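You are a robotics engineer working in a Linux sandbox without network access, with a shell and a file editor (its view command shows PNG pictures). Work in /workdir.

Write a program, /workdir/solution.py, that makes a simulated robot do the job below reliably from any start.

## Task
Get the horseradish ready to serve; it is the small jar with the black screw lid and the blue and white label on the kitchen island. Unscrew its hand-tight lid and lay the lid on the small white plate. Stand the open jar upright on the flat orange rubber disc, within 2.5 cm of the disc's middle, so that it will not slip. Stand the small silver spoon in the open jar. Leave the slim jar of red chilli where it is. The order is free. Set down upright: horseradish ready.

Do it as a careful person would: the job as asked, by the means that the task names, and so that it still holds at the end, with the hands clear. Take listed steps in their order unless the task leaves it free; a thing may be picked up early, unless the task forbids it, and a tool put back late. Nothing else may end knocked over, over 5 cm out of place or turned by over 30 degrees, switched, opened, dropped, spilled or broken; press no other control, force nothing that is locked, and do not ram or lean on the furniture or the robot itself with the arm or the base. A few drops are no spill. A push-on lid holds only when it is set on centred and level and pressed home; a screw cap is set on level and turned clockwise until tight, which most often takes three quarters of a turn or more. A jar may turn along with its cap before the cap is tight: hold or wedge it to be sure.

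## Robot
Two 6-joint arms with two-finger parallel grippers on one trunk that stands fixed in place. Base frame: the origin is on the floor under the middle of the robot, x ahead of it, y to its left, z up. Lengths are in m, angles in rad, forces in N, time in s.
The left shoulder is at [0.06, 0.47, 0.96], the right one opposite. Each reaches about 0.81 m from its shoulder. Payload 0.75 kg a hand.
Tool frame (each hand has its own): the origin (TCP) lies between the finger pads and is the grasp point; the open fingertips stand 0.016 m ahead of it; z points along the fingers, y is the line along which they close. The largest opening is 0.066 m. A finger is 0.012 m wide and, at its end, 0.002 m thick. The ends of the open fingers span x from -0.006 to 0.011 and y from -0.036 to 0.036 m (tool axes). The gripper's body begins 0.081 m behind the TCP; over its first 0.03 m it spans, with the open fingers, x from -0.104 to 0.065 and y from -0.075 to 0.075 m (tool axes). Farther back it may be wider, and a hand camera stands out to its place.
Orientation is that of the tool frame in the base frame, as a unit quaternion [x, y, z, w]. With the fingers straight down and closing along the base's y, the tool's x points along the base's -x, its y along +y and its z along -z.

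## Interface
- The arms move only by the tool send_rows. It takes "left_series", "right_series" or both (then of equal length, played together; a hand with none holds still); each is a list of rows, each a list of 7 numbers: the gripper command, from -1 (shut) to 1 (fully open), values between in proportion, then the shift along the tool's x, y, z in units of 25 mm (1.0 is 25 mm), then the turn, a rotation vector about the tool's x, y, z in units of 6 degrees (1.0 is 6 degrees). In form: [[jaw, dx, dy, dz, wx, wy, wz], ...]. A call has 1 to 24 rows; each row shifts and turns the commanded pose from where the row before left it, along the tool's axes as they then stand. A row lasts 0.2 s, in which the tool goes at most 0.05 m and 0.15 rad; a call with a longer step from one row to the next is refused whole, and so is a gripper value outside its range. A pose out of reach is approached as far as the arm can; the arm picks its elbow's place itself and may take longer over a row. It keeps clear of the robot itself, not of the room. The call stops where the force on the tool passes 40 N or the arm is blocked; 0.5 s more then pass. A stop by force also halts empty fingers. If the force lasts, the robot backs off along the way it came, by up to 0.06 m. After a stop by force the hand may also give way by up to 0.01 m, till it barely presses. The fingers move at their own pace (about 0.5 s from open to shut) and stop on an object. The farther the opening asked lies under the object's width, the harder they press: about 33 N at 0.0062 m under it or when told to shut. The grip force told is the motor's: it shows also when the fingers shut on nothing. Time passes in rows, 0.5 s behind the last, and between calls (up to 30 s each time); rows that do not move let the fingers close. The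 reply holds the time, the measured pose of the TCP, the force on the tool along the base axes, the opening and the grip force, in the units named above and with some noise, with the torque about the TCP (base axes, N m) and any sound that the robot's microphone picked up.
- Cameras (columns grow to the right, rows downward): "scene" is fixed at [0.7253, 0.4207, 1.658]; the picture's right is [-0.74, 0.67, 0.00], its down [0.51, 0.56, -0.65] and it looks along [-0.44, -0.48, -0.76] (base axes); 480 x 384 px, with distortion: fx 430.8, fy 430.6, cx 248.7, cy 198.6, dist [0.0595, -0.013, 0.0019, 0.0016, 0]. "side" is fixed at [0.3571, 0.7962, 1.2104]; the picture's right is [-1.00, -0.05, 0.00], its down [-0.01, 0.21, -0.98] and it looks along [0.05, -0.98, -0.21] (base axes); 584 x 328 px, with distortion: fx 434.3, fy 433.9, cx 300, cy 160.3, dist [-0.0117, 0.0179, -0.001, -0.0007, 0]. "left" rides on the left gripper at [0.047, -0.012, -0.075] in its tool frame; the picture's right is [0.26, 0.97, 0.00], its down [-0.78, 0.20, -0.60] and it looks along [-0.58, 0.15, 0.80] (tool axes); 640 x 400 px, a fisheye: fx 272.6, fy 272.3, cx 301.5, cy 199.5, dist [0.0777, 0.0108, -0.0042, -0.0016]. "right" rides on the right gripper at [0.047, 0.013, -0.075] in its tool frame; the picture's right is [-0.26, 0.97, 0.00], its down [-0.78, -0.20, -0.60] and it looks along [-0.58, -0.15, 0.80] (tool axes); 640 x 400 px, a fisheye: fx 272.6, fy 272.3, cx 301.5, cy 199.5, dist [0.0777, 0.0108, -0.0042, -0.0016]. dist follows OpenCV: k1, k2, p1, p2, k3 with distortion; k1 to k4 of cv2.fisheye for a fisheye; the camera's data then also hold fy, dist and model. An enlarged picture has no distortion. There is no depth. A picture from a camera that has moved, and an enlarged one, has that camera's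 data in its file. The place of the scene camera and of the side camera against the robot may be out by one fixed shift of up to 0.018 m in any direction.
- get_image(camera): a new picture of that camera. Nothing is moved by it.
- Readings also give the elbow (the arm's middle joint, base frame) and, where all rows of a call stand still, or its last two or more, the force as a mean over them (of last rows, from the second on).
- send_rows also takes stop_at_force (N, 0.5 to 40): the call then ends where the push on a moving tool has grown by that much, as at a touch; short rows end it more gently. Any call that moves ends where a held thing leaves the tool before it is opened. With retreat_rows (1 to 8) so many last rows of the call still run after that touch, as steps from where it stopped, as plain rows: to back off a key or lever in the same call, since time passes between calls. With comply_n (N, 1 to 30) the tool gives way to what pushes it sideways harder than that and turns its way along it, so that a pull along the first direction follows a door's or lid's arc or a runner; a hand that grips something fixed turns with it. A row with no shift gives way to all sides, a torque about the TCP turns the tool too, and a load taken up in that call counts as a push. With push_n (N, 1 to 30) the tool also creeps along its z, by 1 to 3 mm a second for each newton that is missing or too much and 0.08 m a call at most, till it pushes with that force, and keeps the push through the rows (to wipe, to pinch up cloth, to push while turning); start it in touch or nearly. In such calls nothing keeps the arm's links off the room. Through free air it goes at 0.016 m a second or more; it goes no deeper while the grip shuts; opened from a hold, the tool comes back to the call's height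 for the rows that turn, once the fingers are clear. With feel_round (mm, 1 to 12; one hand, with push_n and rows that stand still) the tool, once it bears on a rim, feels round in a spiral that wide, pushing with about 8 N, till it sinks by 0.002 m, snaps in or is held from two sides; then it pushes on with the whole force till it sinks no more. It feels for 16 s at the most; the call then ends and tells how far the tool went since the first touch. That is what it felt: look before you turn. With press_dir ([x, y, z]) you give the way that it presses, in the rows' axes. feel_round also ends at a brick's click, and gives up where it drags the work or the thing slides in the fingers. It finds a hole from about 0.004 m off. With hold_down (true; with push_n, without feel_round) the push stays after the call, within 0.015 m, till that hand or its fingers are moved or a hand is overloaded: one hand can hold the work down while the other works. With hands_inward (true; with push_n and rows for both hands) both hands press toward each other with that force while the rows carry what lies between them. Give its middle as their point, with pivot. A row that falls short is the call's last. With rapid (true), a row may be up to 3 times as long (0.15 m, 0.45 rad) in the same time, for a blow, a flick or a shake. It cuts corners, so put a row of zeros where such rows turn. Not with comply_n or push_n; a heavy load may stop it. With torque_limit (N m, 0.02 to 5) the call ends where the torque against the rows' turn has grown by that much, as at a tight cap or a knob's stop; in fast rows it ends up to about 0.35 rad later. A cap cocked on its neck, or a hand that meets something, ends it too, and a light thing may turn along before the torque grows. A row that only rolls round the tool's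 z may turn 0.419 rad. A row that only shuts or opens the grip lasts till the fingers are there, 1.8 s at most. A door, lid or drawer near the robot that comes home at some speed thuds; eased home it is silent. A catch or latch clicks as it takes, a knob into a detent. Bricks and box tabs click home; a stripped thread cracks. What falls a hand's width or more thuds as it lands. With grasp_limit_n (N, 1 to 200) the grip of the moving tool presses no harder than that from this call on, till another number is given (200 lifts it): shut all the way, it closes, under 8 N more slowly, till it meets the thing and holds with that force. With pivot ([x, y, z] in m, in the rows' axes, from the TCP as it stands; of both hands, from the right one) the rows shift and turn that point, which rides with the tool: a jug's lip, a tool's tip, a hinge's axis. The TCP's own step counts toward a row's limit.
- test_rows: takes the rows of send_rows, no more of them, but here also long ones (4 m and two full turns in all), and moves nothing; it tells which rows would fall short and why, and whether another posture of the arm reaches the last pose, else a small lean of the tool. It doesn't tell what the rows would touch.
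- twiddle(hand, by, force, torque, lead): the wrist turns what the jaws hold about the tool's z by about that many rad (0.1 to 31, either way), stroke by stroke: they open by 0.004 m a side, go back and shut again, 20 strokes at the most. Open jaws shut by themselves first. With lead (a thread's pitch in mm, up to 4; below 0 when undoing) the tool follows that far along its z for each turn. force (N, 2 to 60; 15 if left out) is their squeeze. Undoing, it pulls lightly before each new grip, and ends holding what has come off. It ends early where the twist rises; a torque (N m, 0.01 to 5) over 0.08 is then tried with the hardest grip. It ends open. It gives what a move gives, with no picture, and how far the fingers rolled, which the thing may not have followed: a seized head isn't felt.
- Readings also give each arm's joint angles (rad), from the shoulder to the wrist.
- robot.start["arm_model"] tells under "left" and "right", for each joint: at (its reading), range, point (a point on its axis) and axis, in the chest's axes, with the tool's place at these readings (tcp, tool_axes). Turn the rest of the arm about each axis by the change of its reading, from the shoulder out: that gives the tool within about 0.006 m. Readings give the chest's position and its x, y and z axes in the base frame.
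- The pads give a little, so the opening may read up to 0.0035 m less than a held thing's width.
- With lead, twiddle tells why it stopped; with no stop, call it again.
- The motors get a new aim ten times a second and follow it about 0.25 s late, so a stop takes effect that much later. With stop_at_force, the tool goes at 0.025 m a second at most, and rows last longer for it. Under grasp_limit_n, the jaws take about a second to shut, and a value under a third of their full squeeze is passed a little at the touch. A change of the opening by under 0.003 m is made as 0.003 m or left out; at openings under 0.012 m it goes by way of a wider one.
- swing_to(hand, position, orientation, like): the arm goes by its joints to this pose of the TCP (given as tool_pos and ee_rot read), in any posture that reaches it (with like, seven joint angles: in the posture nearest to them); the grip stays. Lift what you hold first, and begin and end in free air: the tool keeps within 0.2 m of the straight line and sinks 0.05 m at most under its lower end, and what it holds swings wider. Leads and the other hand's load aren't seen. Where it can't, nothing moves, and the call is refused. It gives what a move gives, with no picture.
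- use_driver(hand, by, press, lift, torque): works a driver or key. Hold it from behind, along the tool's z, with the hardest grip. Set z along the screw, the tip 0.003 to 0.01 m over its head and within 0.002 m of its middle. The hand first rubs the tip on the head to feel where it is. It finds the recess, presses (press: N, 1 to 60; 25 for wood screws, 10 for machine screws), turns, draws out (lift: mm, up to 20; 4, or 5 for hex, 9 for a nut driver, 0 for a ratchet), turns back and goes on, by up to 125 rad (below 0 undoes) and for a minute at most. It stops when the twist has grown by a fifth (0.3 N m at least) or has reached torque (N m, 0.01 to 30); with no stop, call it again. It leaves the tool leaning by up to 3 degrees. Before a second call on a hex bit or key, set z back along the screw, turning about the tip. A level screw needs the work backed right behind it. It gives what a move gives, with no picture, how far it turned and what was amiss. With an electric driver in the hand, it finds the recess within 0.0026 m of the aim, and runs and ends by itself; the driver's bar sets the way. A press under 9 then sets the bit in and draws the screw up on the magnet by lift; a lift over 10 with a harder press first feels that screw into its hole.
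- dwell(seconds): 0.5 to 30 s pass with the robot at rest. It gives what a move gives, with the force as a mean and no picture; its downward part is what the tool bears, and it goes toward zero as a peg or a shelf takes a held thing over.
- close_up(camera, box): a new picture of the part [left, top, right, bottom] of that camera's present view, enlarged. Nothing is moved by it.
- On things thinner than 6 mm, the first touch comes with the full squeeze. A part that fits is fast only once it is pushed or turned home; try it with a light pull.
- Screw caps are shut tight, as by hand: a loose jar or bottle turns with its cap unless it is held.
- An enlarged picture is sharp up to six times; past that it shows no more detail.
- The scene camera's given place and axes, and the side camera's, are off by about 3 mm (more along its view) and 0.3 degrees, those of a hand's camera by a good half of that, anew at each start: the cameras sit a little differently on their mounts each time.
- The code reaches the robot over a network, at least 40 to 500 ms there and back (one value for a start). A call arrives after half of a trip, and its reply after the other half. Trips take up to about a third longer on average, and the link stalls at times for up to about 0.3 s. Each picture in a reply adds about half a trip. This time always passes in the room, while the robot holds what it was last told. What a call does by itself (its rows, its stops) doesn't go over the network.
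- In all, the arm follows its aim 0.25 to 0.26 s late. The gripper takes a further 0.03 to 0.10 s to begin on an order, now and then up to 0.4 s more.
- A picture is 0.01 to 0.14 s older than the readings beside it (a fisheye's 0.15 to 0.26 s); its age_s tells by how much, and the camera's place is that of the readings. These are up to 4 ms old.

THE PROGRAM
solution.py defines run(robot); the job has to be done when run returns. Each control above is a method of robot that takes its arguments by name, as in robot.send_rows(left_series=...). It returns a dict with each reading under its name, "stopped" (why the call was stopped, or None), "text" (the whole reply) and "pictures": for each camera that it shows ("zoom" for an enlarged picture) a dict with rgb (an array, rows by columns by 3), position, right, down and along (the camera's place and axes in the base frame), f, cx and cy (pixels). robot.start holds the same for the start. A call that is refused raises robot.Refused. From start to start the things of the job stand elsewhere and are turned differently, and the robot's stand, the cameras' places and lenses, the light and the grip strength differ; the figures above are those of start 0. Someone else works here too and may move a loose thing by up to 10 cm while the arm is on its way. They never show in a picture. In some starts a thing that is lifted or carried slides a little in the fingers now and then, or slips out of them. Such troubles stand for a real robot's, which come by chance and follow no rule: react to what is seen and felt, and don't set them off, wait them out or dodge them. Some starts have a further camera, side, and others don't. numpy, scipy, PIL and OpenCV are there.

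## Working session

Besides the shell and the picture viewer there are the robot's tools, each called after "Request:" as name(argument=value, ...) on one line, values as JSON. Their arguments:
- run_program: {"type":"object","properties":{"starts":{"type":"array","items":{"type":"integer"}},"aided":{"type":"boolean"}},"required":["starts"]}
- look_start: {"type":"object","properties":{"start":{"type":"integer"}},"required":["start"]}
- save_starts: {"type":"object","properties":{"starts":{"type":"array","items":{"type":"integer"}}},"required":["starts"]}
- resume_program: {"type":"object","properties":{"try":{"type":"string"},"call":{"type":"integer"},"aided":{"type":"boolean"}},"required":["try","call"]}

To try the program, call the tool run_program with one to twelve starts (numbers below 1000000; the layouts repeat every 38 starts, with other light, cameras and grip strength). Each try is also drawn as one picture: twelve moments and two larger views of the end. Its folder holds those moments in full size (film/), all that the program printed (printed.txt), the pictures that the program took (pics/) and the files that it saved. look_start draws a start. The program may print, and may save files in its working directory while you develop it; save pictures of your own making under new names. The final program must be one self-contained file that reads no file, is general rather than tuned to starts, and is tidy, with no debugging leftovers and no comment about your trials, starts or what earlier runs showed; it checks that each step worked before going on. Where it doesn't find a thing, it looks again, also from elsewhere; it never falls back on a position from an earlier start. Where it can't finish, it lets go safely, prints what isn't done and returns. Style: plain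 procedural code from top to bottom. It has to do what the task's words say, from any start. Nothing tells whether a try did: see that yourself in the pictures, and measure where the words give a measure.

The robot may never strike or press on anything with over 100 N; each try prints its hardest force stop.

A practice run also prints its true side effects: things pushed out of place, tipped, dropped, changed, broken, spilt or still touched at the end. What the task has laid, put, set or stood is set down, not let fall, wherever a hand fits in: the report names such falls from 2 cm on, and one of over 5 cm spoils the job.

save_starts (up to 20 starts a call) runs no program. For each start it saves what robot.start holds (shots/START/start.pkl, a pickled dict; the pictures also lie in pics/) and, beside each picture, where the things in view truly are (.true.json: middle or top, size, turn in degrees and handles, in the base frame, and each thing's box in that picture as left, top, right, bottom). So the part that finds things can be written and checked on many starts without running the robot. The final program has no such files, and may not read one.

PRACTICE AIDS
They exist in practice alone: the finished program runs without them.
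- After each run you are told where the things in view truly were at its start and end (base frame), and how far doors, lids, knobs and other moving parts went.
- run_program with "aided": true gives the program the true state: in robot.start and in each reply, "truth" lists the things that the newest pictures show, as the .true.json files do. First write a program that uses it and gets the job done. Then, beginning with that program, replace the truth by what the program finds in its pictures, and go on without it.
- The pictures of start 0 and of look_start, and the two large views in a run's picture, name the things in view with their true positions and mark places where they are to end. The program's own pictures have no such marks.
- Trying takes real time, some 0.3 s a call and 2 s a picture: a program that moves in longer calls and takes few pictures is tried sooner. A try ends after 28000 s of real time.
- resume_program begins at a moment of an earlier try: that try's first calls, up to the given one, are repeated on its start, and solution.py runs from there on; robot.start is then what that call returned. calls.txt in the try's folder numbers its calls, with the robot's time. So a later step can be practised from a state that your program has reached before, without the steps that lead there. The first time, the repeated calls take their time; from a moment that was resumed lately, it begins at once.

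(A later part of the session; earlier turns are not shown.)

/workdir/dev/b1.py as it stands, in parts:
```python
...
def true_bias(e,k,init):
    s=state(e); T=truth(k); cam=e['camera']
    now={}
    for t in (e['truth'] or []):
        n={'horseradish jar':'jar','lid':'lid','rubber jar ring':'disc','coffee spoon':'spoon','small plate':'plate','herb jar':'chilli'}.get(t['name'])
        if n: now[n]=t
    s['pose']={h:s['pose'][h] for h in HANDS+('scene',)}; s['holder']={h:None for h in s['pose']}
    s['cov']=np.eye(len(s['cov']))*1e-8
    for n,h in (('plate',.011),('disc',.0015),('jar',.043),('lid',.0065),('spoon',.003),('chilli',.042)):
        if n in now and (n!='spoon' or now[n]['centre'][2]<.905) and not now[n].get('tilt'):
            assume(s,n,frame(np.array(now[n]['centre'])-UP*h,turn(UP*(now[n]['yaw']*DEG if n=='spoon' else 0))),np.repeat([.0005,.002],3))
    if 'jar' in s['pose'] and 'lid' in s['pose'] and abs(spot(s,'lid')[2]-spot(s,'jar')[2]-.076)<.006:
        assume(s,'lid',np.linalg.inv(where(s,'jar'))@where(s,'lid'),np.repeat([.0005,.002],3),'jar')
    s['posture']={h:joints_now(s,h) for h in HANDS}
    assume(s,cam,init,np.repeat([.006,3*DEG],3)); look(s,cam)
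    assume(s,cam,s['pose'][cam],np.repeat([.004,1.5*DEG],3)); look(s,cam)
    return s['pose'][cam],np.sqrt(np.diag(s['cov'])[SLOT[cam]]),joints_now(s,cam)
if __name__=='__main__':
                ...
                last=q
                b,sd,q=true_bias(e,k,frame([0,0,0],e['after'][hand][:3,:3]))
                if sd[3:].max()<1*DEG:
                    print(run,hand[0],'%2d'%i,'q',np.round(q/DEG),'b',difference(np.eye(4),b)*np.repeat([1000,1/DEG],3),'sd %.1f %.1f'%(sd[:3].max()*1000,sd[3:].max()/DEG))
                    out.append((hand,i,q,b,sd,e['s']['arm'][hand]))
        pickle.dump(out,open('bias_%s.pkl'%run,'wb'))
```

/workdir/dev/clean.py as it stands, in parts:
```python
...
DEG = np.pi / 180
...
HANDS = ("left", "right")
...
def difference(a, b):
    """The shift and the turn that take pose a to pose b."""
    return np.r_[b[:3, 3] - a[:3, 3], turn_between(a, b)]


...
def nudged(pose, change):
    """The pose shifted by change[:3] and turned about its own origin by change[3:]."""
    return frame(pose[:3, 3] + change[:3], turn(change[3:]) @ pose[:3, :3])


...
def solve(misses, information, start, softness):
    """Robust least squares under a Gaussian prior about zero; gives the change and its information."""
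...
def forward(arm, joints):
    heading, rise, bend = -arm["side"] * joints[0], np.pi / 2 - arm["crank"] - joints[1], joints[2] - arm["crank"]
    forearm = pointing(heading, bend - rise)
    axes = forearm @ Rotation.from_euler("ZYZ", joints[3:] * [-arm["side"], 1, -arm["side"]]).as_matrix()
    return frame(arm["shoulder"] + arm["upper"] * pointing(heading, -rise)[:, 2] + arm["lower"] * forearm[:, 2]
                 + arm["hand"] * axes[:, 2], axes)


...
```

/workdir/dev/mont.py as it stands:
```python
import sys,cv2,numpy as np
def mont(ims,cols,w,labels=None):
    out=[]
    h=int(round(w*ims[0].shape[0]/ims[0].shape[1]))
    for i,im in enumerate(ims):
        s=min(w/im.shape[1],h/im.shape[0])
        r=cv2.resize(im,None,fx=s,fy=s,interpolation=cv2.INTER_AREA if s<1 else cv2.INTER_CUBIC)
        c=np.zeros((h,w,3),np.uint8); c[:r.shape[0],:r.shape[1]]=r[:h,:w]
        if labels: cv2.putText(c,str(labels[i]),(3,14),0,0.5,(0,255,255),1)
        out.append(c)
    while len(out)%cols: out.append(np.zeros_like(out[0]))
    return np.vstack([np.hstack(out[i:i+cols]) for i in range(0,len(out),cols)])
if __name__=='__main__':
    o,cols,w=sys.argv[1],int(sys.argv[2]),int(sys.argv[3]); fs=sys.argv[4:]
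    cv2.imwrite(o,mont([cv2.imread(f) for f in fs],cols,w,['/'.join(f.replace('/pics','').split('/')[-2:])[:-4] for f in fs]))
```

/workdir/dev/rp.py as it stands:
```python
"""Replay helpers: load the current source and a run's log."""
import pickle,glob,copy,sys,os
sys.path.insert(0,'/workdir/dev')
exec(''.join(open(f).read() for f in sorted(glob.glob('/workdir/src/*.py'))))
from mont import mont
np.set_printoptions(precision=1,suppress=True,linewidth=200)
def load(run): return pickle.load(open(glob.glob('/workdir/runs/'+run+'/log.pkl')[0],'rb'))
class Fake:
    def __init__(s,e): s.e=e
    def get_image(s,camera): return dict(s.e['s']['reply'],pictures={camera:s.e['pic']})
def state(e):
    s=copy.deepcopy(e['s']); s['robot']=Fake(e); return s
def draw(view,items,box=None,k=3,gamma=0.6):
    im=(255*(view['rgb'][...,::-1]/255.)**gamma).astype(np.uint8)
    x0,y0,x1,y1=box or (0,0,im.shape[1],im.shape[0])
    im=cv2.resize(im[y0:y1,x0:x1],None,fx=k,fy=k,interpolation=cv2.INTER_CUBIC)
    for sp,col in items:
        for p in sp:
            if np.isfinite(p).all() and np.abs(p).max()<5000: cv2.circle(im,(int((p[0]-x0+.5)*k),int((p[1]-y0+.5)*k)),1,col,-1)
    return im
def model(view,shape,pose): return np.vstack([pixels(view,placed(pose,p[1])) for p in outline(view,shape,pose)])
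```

```bash
cd /workdir && grep -v "stops so far" runs/007_start5/printed.txt | cut -c1-230 | tail -75
```

```text
      #112 left 11 at [581.7 183.9 985.6] op 66.1 other [396.7 -227.9 1121.1] op 65.7
      #113 left 1 at [581.6 183.8 985.6] op 66.1 other [396.7 -227.9 1121.1] op 65.7
L36 #114 t213 left MISSED ('jar',) | plate-39 disc- ojar-19/49/42 lid- ojar-44/33/18 | b[0.3 4.0 -12.9 -1.7 -3.3 -0.4] | jar[572.5 116.0 903.2] ERR jar[0.5 6.0 0.2] t0
L37 #115 t213 right  | plate+85 disc- ojar+44/0/72 lid-35 chill+61 | b[0.3 2.5 0.2 -1.0 0.9 3.1] |  ERR jar[-0.5 6.5 0.1] t0
      #116 left 19 at [401.5 234.8 1134.8] op 66.1 other [396.7 -227.5 1121.5] op 65.7
L38 #117 t220 left  | disc+62 ojar+38/48/68 chill- | b[4.1 3.6 -9.9 1.9 -2.4 -0.5] |  ERR jar[-0.9 4.5 0.4] t0
== stand_spoon #117
== pick_spoon #117
   plan_spoon_way -> ['1.00', np.float64(-60.0), np.float64(0.0)]
   plan_spoon_way -> ['1.00', np.float64(-60.0), np.float64(0.0)]
   plan_spoon_way -> ['1.00', np.float64(-60.0), np.float64(0.0)]
   plan_spoon_way -> ['1.00', np.float64(-60.0), np.float64(0.0)]
      #118 left 16 at [467.5 360.5 985.9] op 66.1 other [396.9 -226.5 1121.7] op 65.7
L40 #119 t225 left  | plate+65 disc+62 ojar-43/32/32 lid-52 spoon+59 | b[2.7 1.7 -1.7 -0.6 -3.8 -2.3] | spoon[470.8 296.0 900.2] ERR jar[-0.7 4.5 0.4] t0 spoon[0.8 6.0 0.2] t0
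      #120 left 7 at [467.8 341.9 939.6] op 66.1 other [396.9 -226.3 1121.7] op 65.7
      #121 left 5 at [472.8 341.6 943.7] op 66.1 other [396.9 -226.3 1121.8] op 65.7
      #122 left 5 at [470.2 342.3 944.7] op 66.1 other [396.9 -226.3 1121.8] op 65.7
      #123 left 5 at [471.1 342.6 940.9] op 66.1 other [396.9 -226.3 1121.8] op 65.7
   settle left True calls 4 err [0.1 0.0 0.2] [-0.5 0.6 -0.6]
L41 #124 t234 left  | plate-45 disc-49 ojar-34/51/92 lid-48 spoon+64 | b[2.1 1.8 0.1 -0.8 -3.9 -2.2] | spoon[470.9 296.0 900.3] ERR jar[-0.8 4.5 0.3] t0 spoon[0.9 6.0 0.3] t0
      #125 left 6 at [470.9 341.4 919.7] op 66.1 other [396.9 -226.4 1121.9] op 65.7
      #126 left 5 at [472.1 341.5 923.8] op 66.1 other [396.9 -226.4 1121.9] op 65.7
      #127 left 5 at [469.2 341.5 919.5] op 66.1 other [396.8 -226.4 1121.8] op 65.7
      #128 left 5 at [470.9 341.7 922.3] op 66.1 other [396.8 -226.4 1121.9] op 65.7
      #129 left 5 at [469.7 343.4 918.4] op 66.1 other [396.8 -226.4 1121.9] op 65.7
      #130 left 5 at [471.5 340.3 921.3] op 66.1 other [396.8 -226.4 1121.9] op 65.7
   settle left True calls 6 err [0.5 -2.3 0.5] [-0.6 -0.0 -0.2]
   close_in -> True
      #131 left 1 at [471.6 340.5 921.4] op 30.0 other [396.8 -226.4 1122.0] op 65.7
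      #132 left 8 at [471.6 339.4 914.9] op 30.8 other [396.8 -226.4 1122.0] op 65.7
      #133 left 5 at [471.1 339.5 915.0] op 30.0 other [396.8 -226.4 1122.0] op 65.7
L42 #134 t250 left  | plate-36 disc-79 lid-50 spoon-51 | b[2.1 1.8 0.1 -0.8 -3.9 -2.2] |  ERR jar[-0.8 4.5 0.3] t0
      #135 left 1 at [470.9 339.6 915.2] op 10.3 other [396.8 -226.4 1122.0] op 65.7
   shut_on -> True
      #136 left 7 at [470.6 340.8 936.8] op 10.3 other [396.8 -226.4 1122.1] op 65.7
L43 #137 t253 left  | spoon-76 | b[2.1 1.8 0.1 -0.8 -3.9 -2.2] |  ERR jar[-0.8 4.5 0.3] t0 spoon[0.7 6.3 -0.2] t0
   plan_spoon_way -> ['1.00', np.float64(-60.0), np.float64(0.0)]
      #139 left 39 at [543.2 166.2 1113.2] op 10.3 other [396.7 -226.4 1122.2] op 65.7
L44 #140 t263 left  | spoon-54 | b[2.1 1.8 0.1 -0.8 -3.9 -2.2] |  ERR jar[-0.8 4.5 0.3] t0 spoon[-11.1 -8.7 -1.5] t94
L45 #141 t263 right  | plate+89 disc+60 ojar+44/0/61 lid-30 chill- | b[-0.9 3.0 0.7 -0.9 1.0 3.1] |  ERR jar[-1.0 4.7 0.4] t0 spoon[-11.3 -8.8 -1.6] t94
      #142 left 8 at [568.8 124.5 1112.4] op 10.3 other [396.8 -226.2 1122.4] op 65.7
      #143 left 5 at [567.4 123.5 1114.4] op 10.3 other [396.8 -226.2 1122.4] op 65.7
      #144 left 5 at [568.5 124.1 1114.0] op 10.3 other [396.8 -226.2 1122.4] op 65.7
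      #145 left 5 at [568.1 123.5 1111.3] op 10.3 other [396.8 -226.2 1122.4] op 65.7
      #146 left 5 at [567.0 123.3 1113.7] op 10.3 other [396.8 -226.2 1122.5] op 65.7
      #147 left 5 at [567.3 122.2 1116.5] op 10.3 other [396.8 -226.2 1122.5] op 65.7
   settle left True calls 6 err [0.9 -0.8 2.1] [0.6 0.6 1.2]
L46 #148 t275 left  | spoon- | b[2.1 1.9 0.2 -0.8 -3.9 -2.2] |  ERR jar[-1.0 4.7 0.4] t0 spoon[-11.0 -8.7 -2.2] t93
L47 #149 t275 right  | plate+86 disc-40 ojar+48/0/56 lid-32 spoon+66 chill- | b[-1.3 3.3 0.6 -0.9 1.1 3.1] |  ERR jar[-1.4 5.0 0.4] t0 spoon[-7.5 -10.9 6.0] t93
      #150 left 5 at [567.0 121.8 1105.2] op 10.3 other [396.7 -225.8 1122.7] op 65.7
      #151 left 5 at [566.1 121.8 1106.0] op 10.3 other [396.7 -225.8 1122.7] op 65.7
      #152 left 5 at [565.6 123.4 1104.7] op 10.3 other [396.7 -225.8 1122.7] op 65.7
   settle left True calls 3 err [-0.0 0.7 -0.1] [0.1 -0.3 -0.2]
L48 #153 t281 left  | spoon-45 | b[4.7 0.5 0.5 -1.4 -3.5 -1.7] |  ERR jar[-1.4 5.0 0.4] t0 spoon[-7.0 -10.4 5.8] t90
      #154 left 5 at [564.1 122.2 1098.6] op 10.3 other [396.7 -225.9 1122.7] op 65.7
      #155 left 5 at [565.8 122.2 1104.4] op 10.3 other [396.7 -225.9 1122.7] op 65.7
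      #156 left 5 at [565.1 122.8 1096.1] op 10.3 other [396.7 -225.9 1122.8] op 65.7
      #157 left 5 at [564.8 122.9 1106.5] op 10.3 other [396.7 -225.9 1122.8] op 65.7
      #158 left 5 at [565.3 122.6 1097.5] op 10.3 other [396.7 -225.9 1122.8] op 65.7
      #159 left 5 at [566.2 122.5 1101.0] op 10.3 other [396.7 -225.9 1122.8] op 65.7
   settle left True calls 6 err [0.6 -0.1 1.3] [0.1 1.1 0.2]
      #160 left 12 at [566.9 118.1 1056.9] op 10.3 other [396.7 -225.9 1122.8] op 65.7
L49 #161 t294 left  | plate-46 spoon-56 | b[4.7 0.5 0.5 -1.4 -3.5 -1.7] |  ERR jar[-3.4 3.0 -0.6] t4 spoon[-7.1 -11.8 8.0] t89
L50 #162 t294 right  | plate+81 disc-53 ojar-44/0/28 lid-23 spoon-33 chill-50 | b[-1.4 3.4 0.5 -0.9 1.2 3.1] |  ERR jar[-3.4 2.9 -0.6] t4 spoon[-7.1 -11.8 7.9] t89
      #163 left 12 at [568.3 114.2 1021.6] op 10.3 other [396.7 -225.7 1122.9] op 65.7
L51 #164 t298 left  | plate+58 lid- spoon-52 | b[3.7 -5.0 1.1 3.2 -0.7 -3.4] |  ERR jar[-2.0 4.7 0.4] t0 spoon[-3.5 -8.3 7.2] t89
      #165 left 1 at [572.8 116.7 1020.1] op 30.4 other [396.1 -226.0 1123.0] op 65.7
      #166 left 11 at [530.0 173.9 1065.2] op 30.4 other [396.0 -226.0 1123.0] op 65.7
      #167 left 1 at [530.3 173.9 1065.7] op 66.1 other [396.0 -226.0 1123.0] op 65.7
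L52 #168 t304 left  | plate+71 disc+62 ojar-32/41/55 lid- | b[1.0 -13.6 -11.3 2.4 0.9 -3.2] |  ERR jar[-2.7 3.6 0.4] t0
L53 #169 t304 right  | plate+88 disc+57 ojar+48/0/55 lid-27 chill+57 | b[0.0 3.3 -0.3 -0.9 1.2 2.9] |  ERR jar[-2.9 3.8 0.4] t0
      #171 left 32 at [398.7 230.8 1124.3] op 66.1 other [395.4 -227.1 1123.3] op 65.7
L54 #172 t314 left  | disc-46 ojar-33/40/40 chill- | b[1.0 -13.6 -11.3 2.4 0.9 -3.2] |  ERR jar[-2.9 3.8 0.4] t0
L55 #173 t314 scene  | plate-52 disc+66 ojar+52/50/52 lid-42 chill-70 | b[8.7 22.8 5.2 -0.4 0.1 0.2] |  ERR jar[-2.9 3.1 0.6] t0
calls 173 real 1359 s cpu 49
```

```bash
cd /workdir/dev && sed -i "s/return s\['pose'\]\[cam\],np.sqrt(np.diag(s\['cov'\])\[SLOT\[cam\]\]),joints_now(s,cam)/return s['pose'][cam],s['cov'][SLOT[cam],SLOT[cam]],joints_now(s,cam)/; s/b,sd,q=true_bias(e,k,frame(\[0,0,0\],e\['after'\]\[hand\]\[:3,:3\]))/b,C,q=true_bias(e,k,frame([0,0,0],e['after'][hand][:3,:3])); sd=np.sqrt(np.diag(C))/; s/out.append((hand,i,q,b,sd,/out.append((hand,i,q,b,C,/" b1.py && (time python3 b1.py 007_0 007_14 > /dev/null & python3 b1.py 007_5 007_9 >/dev/null; wait) 2>&1 | tail -3
cat > b2.py <<'E'
from rp import *
from scipy.optimize import least_squares
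U=np.repeat([1000,1/DEG],3)
for f in sorted(glob.glob('bias_007_*.pkl')):
    D=pickle.load(open(f,'rb'))
    for hand in HANDS:
        d=[x for x in D if x[0]==hand]
        if len(d)<3: continue
        arm=d[0][5]
        def pred(p,q): return np.linalg.inv(forward(arm,q))@forward(arm,q+p[:6])@nudged(np.eye(4),p[6:12])
        def res(p):
            r=[p[:6]/(5*DEG),p[6:9]/0.002,p[9:12]/(0.2*DEG)]
            for _,i,q,b,C,_ in d:
                r.append(np.linalg.solve(np.linalg.cholesky(C+np.diag(np.repeat([.0007,.2*DEG],3)**2)),difference(pred(p,q),b)))
            return np.concatenate(r)
        o=least_squares(res,np.zeros(12),loss='soft_l1',x_scale=0.01)
        print(f,hand,'dq',o.x[:6]/DEG,'mount',o.x[6:]*U,'rms %.2f'%np.sqrt(np.mean(res(o.x)[12:]**2)))
        for _,i,q,b,C,_ in d: print('   %2d'%i,np.round(q/DEG),'b',difference(np.eye(4),b)*U,'res',difference(pred(o.x,q),b)*U)
E
python3 b2.py
```

```text
real	1m4.756s
user	1m3.491s
sys	0m0.686s
bias_007_0.pkl left dq [ 0.2 -0.6  0.8  0.1 -1.6  1.7] mount [ 1.6 -0.1  0.7 -0.1 -0.3 -0. ] rms 1.27
    2 [ 30.  -7.  90.  10.  70. -21.] b [ 0.1 -1.1  1.6 -0.6 -1.9 -1.4] res [ 0.7 -0.   1.3 -0.1 -0.3  0.2]
    6 [ 39.  27.  83.  65.  48. -90.] b [ 5.1  1.8 -2.5 -0.7 -0.8 -0.7] res [ 3.8  0.6 -2.4  0.7 -0.5  1.1]
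    7 [ 44.  37.  77.  71.  42. -93.] b [ 8.4  3.5 -3.4  1.3 -0.6  0.9] res [ 7.1  2.  -3.2  2.7 -0.4  2.7]
   28 [ 32.  36.  69.  62.  38. -77.] b [-0.1  2.2 -3.9 -1.4 -0.8 -1.2] res [-0.2  0.8 -3.4 -0.1 -0.2  0.6]
   30 [ 30.  -7.  89.  11.  72. -22.] b [-5.  -0.8 -1.8 -0.5 -0.8 -1.8] res [-4.3  0.1 -2.2 -0.   0.8 -0.2]
   32 [ 22.  18.  80.  12.  78. -72.] b [-0.9  1.4  3.6 -1.4 -1.3 -1.6] res [-0.1  0.3  3.2 -0.  -0.4 -0. ]
   33 [ 25.  21.  85.  13.  70. -71.] b [-1.4  1.9  4.4 -0.5 -1.7 -1.9] res [-0.6  0.9  4.2  0.8 -0.8 -0.3]
   34 [ 24.  23.  87.  15.  66. -73.] b [-1.1  1.2  2.8  0.2 -1.3 -2. ] res [-0.5  0.2  2.6  1.5 -0.6 -0.4]
   43 [37. 41. 62. 79. 25. 93.] b [-2.6 -0.6  0.   1.4  1.2 -1.5] res [-4.9  1.6  0.7  0.2  1.6  0.4]
   44 [34. 25. 81. 86. 28. 84.] b [-0.1 -1.7 -4.   1.5 -0.  -1.8] res [-0.8  0.4 -2.9  0.2  0.6  0. ]
   46 [ 31.  -7.  90.   9.  69. -22.] b [ 0.7  1.1  0.1 -0.4 -1.8 -1.3] res [ 1.4  2.1 -0.1  0.  -0.2  0.3]
bias_007_0.pkl right dq [-0.1 -0.7  0.3  0.6 -0.5  5.2] mount [ 2.5  1.8 -1.2 -0.2 -0.1  0. ] rms 0.89
    1 [ 31.  -7.  90.  10.  70. -20.] b [ 0.3  1.8 -7.2 -0.9 -1.2  5.4] res [-0.6 -2.1 -2.  -0.4 -0.  -0. ]
    5 [ 42.   8.  86.   7.  62. -26.] b [ 2.1  2.4 -7.7 -1.1 -1.5  6. ] res [ 1.8 -0.7 -1.9 -0.7 -0.3  0.6]
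    9 [ 44.  16.  81.   6.  59. -24.] b [ 1.3  2.1 -4.9 -0.8 -1.5  5.3] res [ 1.4 -0.7  1.2 -0.4 -0.3 -0.2]
   20 [ 37.  30.  57.  23.  90. -89.] b [-0.   2.3 -2.5  0.9 -1.2  4.7] res [ 1.2  0.5  3.4  0.3 -0.4 -0.3]
   23 [  15.   32.   57.   24.   98. -109.] b [-1.2  1.5 -5.5  1.   0.1  5.4] res [-0.1  0.3 -0.1  0.2  0.6  0.4]
   24 [ 30.  -5.  90.  11.  69. -26.] b [ 0.3  5.3 -5.9  0.  -1.3  5.5] res [-0.4  1.5 -0.6  0.4 -0.1  0.1]
bias_007_14.pkl left dq [ 1.4 -0.5  1.2 -0.8 -1.3 -2.6] mount [ 2.4  0.8 -0.6  0.1 -0.2  0. ] rms 1.11
    6 [ 50.  29.  81.  58.  20. -64.] b [ 6.3 -8.4 -2.8  1.  -0.4  4. ] res [ 0.9  2.3 -3.4  0.9 -0.5  0.1]
    7 [ 51.  40.  70.  52.  16. -55.] b [  4.5 -12.7   0.5   0.2  -0.5   4.1] res [-0.4 -1.   0.2  0.  -0.5  0.2]
   11 [ 47.  30.  80.  60.  24. -66.] b [11.4 -4.7 -6.9  2.9  0.4  5. ] res [ 5.6  5.8 -8.5  2.8  0.2  1.2]
   12 [ 49.  42.  66.  60.  22. -65.] b [  6.8 -10.7   1.7   0.6   0.3   4.4] res [ 1.6  0.8  0.   0.5 -0.   0.6]
   16 [ 47.  30.  80.  64.  23. -70.] b [ 7.7 -8.5 -2.7  1.3  0.4  4.2] res [ 1.6  2.1 -4.2  1.2 -0.   0.4]
   17 [ 50.  46.  60.  54.  23. -58.] b [  5.3 -11.    2.8   0.4  -0.    4.1] res [ 0.7  0.9  0.8  0.3 -0.2  0.4]
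bias_007_14.pkl right dq [ 1.1  0.8 -1.  -3.1  1.  -3.9] mount [-0.2  1.  -1.9 -0.1  0.1 -0. ] rms 0.68
    1 [ 31.  -7.  90.  10.  70. -20.] b [ 0.2 -0.5  0.5  1.6  1.9 -6.4] res [-0.1  0.4  0.2 -0.1  0.  -0.4]
    5 [ 26.  14.  79.  23.  72. -51.] b [ 1.9  1.2  1.7  0.4  3.2 -5.4] res [-0.3 -0.1 -1.  -0.1  0.2  0.5]
   10 [ 27.  12.  81.  22.  68. -45.] b [ 2.   1.5  1.3  0.8  3.1 -5.7] res [-0.   0.2 -1.3  0.1  0.3  0.3]
   19 [ 30.  -8.  92.  11.  66. -15.] b [ 0.  -1.   0.8  1.7  1.7 -6.6] res [-0.2 -0.3  0.4 -0.1 -0.  -0.5]
bias_007_5.pkl left dq [-0.9 -1.1  1.2  3.  -1.4  0.5] mount [-0.3  0.1  1.6 -0.1 -0.4 -0. ] rms 1.10
    2 [ 31.  -7.  89.  10.  70. -20.] b [ 1.3 -5.9 -1.6  1.  -3.4 -2.2] res [ 3.3 -2.9  0.6 -0.6 -0.7  0.2]
    5 [ 32.  -5.  88.   6.  72. -17.] b [ 1.3 -2.9  2.2  1.8 -3.3 -1.8] res [ 2.8  0.4  4.1 -0.1 -0.8  0.5]
   10 [  25.   38.   64.   59.   82. -102.] b [-8.9  2.2 -4.3 -3.8 -3.  -1.5] res [-0.3 -3.9  3.9 -1.   0.  -0. ]
   14 [  26.   31.   79.   61.   73. -103.] b [-8.6  2.9 -2.5 -3.6 -3.4 -2.2] res [-0.9 -3.4  5.3 -0.7 -0.4 -0.3]
   38 [ 31.  -4.  86.  10.  74. -20.] b [-2.3 -3.1 -3.1  1.6 -2.6 -2.3] res [-0.3  0.3 -0.8 -0.2  0.1 -0.1]
   40 [ 10.  11.  92.  12.  74. -83.] b [-4.3  1.2  2.7 -0.6 -4.1 -2.5] res [-0.1  1.2  4.9  0.7 -0.6 -0.2]
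   51 [ 25.  25.  92. 106.  32.  61.] b [-2.2 -3.7 -1.   4.3 -0.7 -5.3] res [-4.7  9.6  6.1  1.5 -0.9 -2. ]
   52 [ 21.  11. 105. 101.  36.  64.] b [ -1.3 -11.5  -9.    2.8   1.4  -3.4] res [-3.7  0.  -2.   0.1  1.  -0.1]
bias_007_5.pkl right dq [-0.9  0.5 -0.6  1.3  1.7  1.3] mount [-1.1  0.5 -1.5  0.  -0.   0. ] rms 1.42
    1 [ 31.  -6.  89.   9.  70. -20.] b [-0.3 -0.5 -1.5 -1.1  1.4  2.8] res [-2.3  0.6 -0.1  0.1  0.3  0.2]
    4 [ 32.  -7.  92.   9.  67. -23.] b [ 0.5 -0.6 -0.5 -1.2  1.1  2.9] res [-1.5  0.5  0.8  0.   0.1  0.3]
    6 [ 35. -10.  84.  -9.  92.  25.] b [-1.1  0.5 -0.9  0.7  1.5  1. ] res [-2.7  2.5 -0.2  0.9 -0.4 -1.1]
    9 [ 57.  25.  62. -10.  68.  20.] b [ 4.2 -7.  -3.9 -0.6  1.9  2.5] res [ 2.1 -1.2 -5.5 -0.5 -0.  -0.1]
   13 [55. 23. 67. -6. 64.  8.] b [ 4.8 -5.3 -4.5 -0.9  1.9  2.9] res [ 2.1 -0.1 -5.4 -0.5  0.1  0.2]
   28 [ 46.  41.  37.  21.  86. -61.] b [ 2.9  3.6 -0.9 -0.7 -0.8  3.4] res [-2.   2.9  2.1  0.8 -0.4  1.2]
   31 [ 25.  29.  62.  25.  82. -84.] b [ 3.2  0.6 -7.4 -1.9 -1.1  2. ] res [ 0.4 -1.3 -3.6 -0.6 -0.  -0.2]
   32 [ 32.  -6.  90.   7.  70. -21.] b [ 0.5 -1.  -0.8 -1.2  1.3  2.8] res [-1.6  0.   0.5  0.   0.3  0.2]
bias_007_9.pkl right dq [-3.4 -1.5  2.1 10.4 -2.8 -2.4] mount [ 3.3 -0.  -9.4 -0.  -0.5 -0. ] rms 1.10
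    1 [ 32.  -5.  89.   8.  69. -19.] b [ -5.2   2.9 -16.1  -6.8  -6.2   4.6] res [-2.4 -2.1 -0.7 -0.3 -0.1 -0.1]
    6 [ 31.  19.  77.  17.  53. -46.] b [  0.9 -12.3 -23.5  -2.5  -7.9   7. ] res [ 1.6 -0.3 -1.7 -0.8 -0.4 -0.1]
    9 [ 38.  20.  74.   2.  59. -24.] b [  2.9  -4.6 -17.1  -5.6  -6.3   6.7] res [ 2.2  0.4 -0.8 -0.2 -0.3  0.5]
   12 [ 39.  28.  63.   2.  59. -18.] b [  1.1  -7.3 -16.7  -6.   -5.3   6.8] res [ 1.1  0.7  0.1 -0.3 -0.   0.6]
   14 [ 37.  -2.  86.  -2.  76. -16.] b [  1.    4.8 -10.2  -7.7  -5.6   3.4] res [ 0.8 -3.   1.5  0.1 -0.3 -0.3]
```

```bash
cd /workdir/dev && python3 ov2.py o1.png 3 640 007_5:40,41,42,43,44,46,48,49,51 && python3 ov2.py o2.png 3 640 '007_5:43,44,48!' '007_14:6,7,12!' 007_14:6,7,12
```

```text
(no output)
```

View /workdir/dev/o1.png

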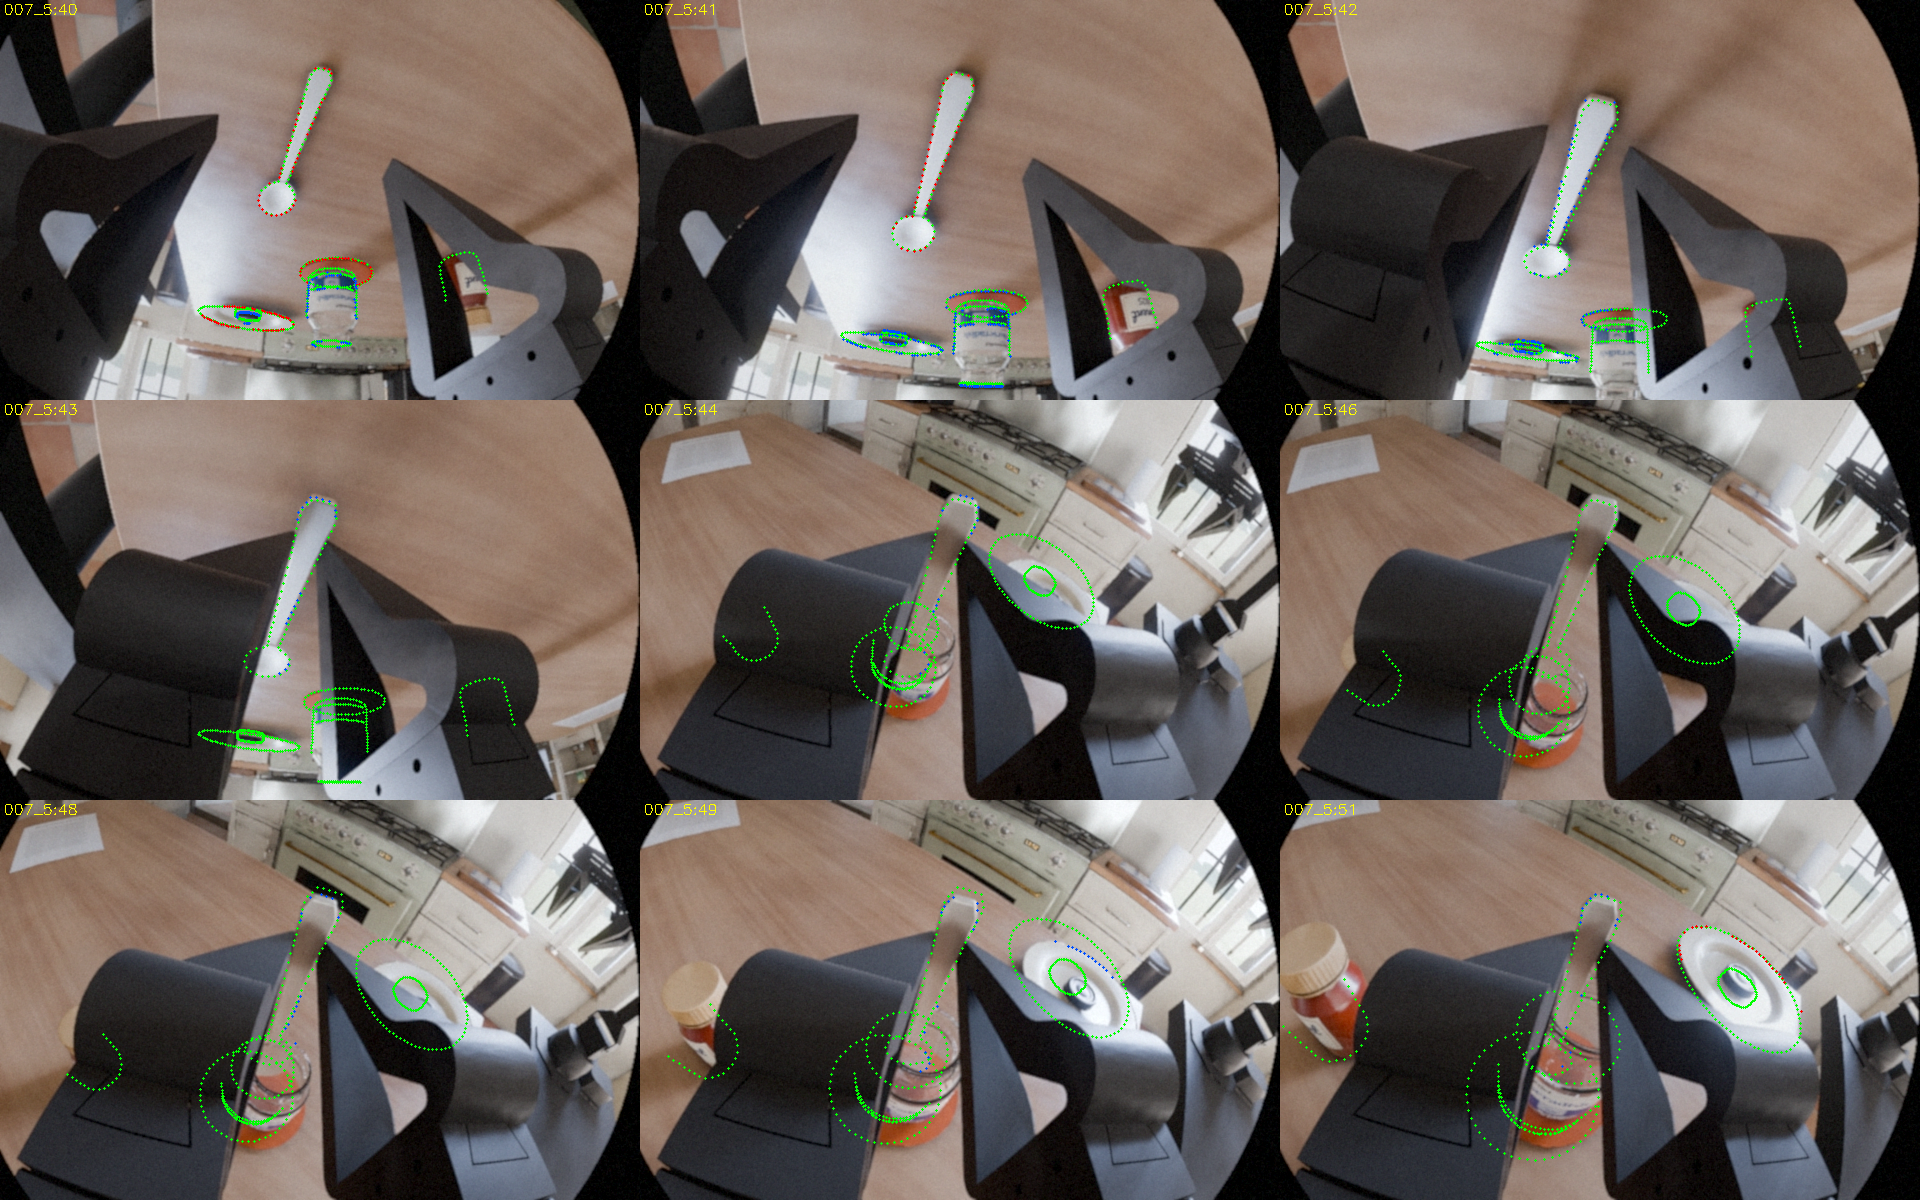

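View /workdir/dev/o2.png

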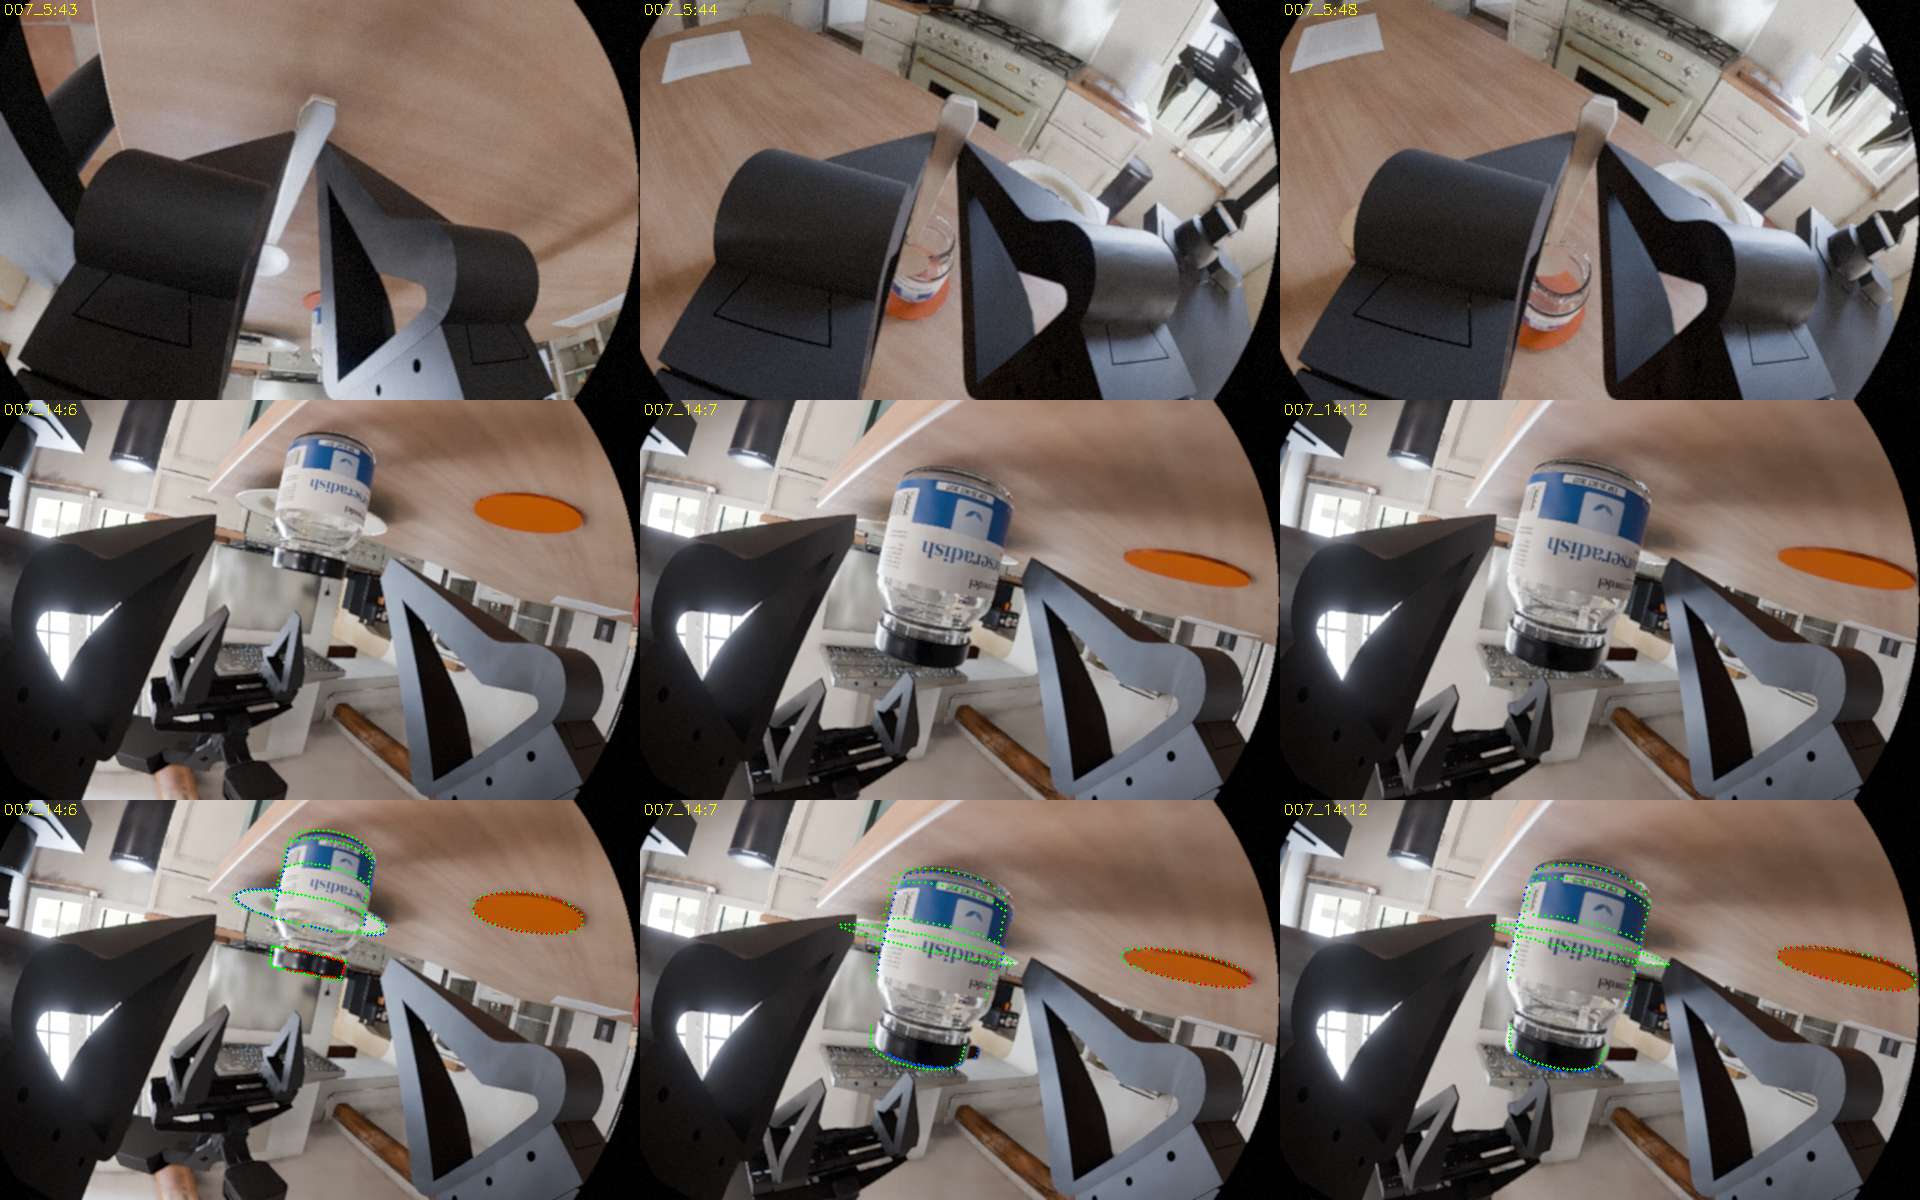

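```bash
cd /workdir && cp -r src dev/src_v2 && cat dev/p1.py | head -30; ls shots/0 shots/0/pics; python3 - <<'E'
import pickle
d=pickle.load(open('/workdir/shots/0/start.pkl','rb'))
print(d.keys()); print(d['pictures']['left'].keys())
import json,glob
print(open(glob.glob('/workdir/shots/0/pics/*left.true.json')[0]).read()[:1500])
E
```

```text
from rp import *
import json,time
def truth(s):
    T={}
    for f in glob.glob(f'/workdir/shots/{s%38}/pics/*.true.json'):
        for t in json.load(open(f))['things']: T[t['name']]=np.array(t.get('centre',t.get('top')))
    J=T['horseradish jar']*[1,1,0]+[0,0,.9]
    return {'jar':J,'plate':J+[.07,-.14,0],'disc':T['rubber jar ring']*[1,1,0]+[0,0,.9],'spoon':J+[.05,.29,0],'chilli':J+[.28,.2,0]}
class R: pass
def mk(k):
    r=R(); r.start=pickle.load(open(f'/workdir/shots/{k}/start.pkl','rb')); s=new_state(r); T=truth(k)
    for n,p in T.items(): assume(s,n,frame(p,turn(UP*(-90*DEG if n=='spoon' else 0))),resting(n,.002))
    return s,T
if __name__=='__main__':
  for k in range(38):
    s,T=mk(k); t=time.time()
    m,h,st,pp=plan_unscrewing(s,T['jar']); o='%2d J %s un %.2f %4.0f %s'%(k,T['jar'][:2]*100,m,h/DEG,np.r_[st,pp]/DEG)
    s['holder']['lid']=None; s['pose']['lid']=frame(T['plate']); s['pose']['jar']=frame(T['disc']+UP*.003)
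    b=max((merit(s,'left',[jar_grasp(frame(T['disc']+UP*.003),a)],'jar','disc')-.05*abs(a-h),a) for a in np.arange(-130,20,5)*DEG)
    o+=' | disc %s %.2f %4.0f'%(T['disc'][:2]*100,b[0],b[1]/DEG)
    op=[]
    for pitch in np.array([55, 62, 69, 76]) * DEG:
        g=spoon_grasp(where(s,'spoon'),pitch); w=plan_spoon_way(s,np.linalg.inv(g)@where(s,'spoon'))
        op.append((min(merit(s,'left',[g,shifted(g,UP*.03)],'spoon'),w[0])+.4*pitch,pitch,w))
    v,p,w=max(op); o+=' | spoon %.2f a%.0f way %.2f %4.0f lean %.0f'%(v-.4*p,p/DEG,w[0],w[1]/DEG,w[2]/DEG)
    g=spoon_grasp(where(s,'spoon'),p); P=spoon_in_jar_pose(s,np.linalg.inv(g)@where(s,'spoon'),w[1],w[2],0.1)
    print(o,np.round(inverse(s['arm']['left'],g)[3:]/DEG),np.round(inverse(s['arm']['left'],P)[3:]/DEG),'%.1f'%(time.time()-t))
shots/0:
pics
start.pkl

shots/0/pics:
000_left.json
000_left.png
000_left.true.json
000_right.json
000_right.png
000_right.true.json
000_scene.json
000_scene.png
000_scene.true.json
000_side.json
000_side.png
000_side.true.json
dict_keys(['stopped', 'text', 'time_s', 'left_tool_pos', 'left_ee_rot', 'left_force', 'left_torque', 'left_opening', 'left_gripper_force', 'left_joint angles', 'left_elbow', 'right_tool_pos', 'right_ee_rot', 'right_force', 'right_torque', 'right_opening', 'right_gripper_force', 'right_joint angles', 'right_elbow', 'chest position', 'chest axes', 'pictures', 'arm_model'])
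dict_keys(['position', 'right', 'down', 'along', 'f', 'cx', 'cy', 'fy', 'dist', 'model', 'age_s', 'rgb'])
{"time_s": 0.0, "things": [{"name": "horseradish jar", "centre": [0.42, -0.1, 0.943], "size": [0.06, 0.06, 0.086], "yaw": -180.0, "tilt": 0, "foot_top_z": [0.9, 0.986], "box": [112, 123, 147, 136]}, {"name": "rubber jar ring", "centre": [0.572, -0.035, 0.901], "size": [0.092, 0.092, 0.003], "yaw": -29.0, "tilt": 0, "foot_top_z": [0.9, 0.903], "box": [166, 212, 207, 253]}, {"name": "coffee spoon", "centre": [0.47, 0.19, 0.903], "size": [0.135, 0.028, 0.006], "yaw": -90.0, "tilt": 0, "foot_top_z": [0.9, 0.906], "box": [286, 207, 371, 232]}, {"name": "mustard jar", "top": [0.42, -0.1, 0.904], "size": [0.04, 0.04], "yaw": -180.0}, {"name": "lid", "centre": [0.42, -0.1, 0.983], "size": [0.051, 0.051, 0.013], "yaw": 180.0, "tilt": 0, "foot_top_z": [0.976, 0.989]}, {"name": "small plate", "centre": [0.49, -0.24, 0.911], "size": [0.19, 0.19, 0.022], "yaw": -180.0, "tilt": 0, "foot_top_z": [0.9, 0.922], "box": [15, 104, 92, 155]}]}
```

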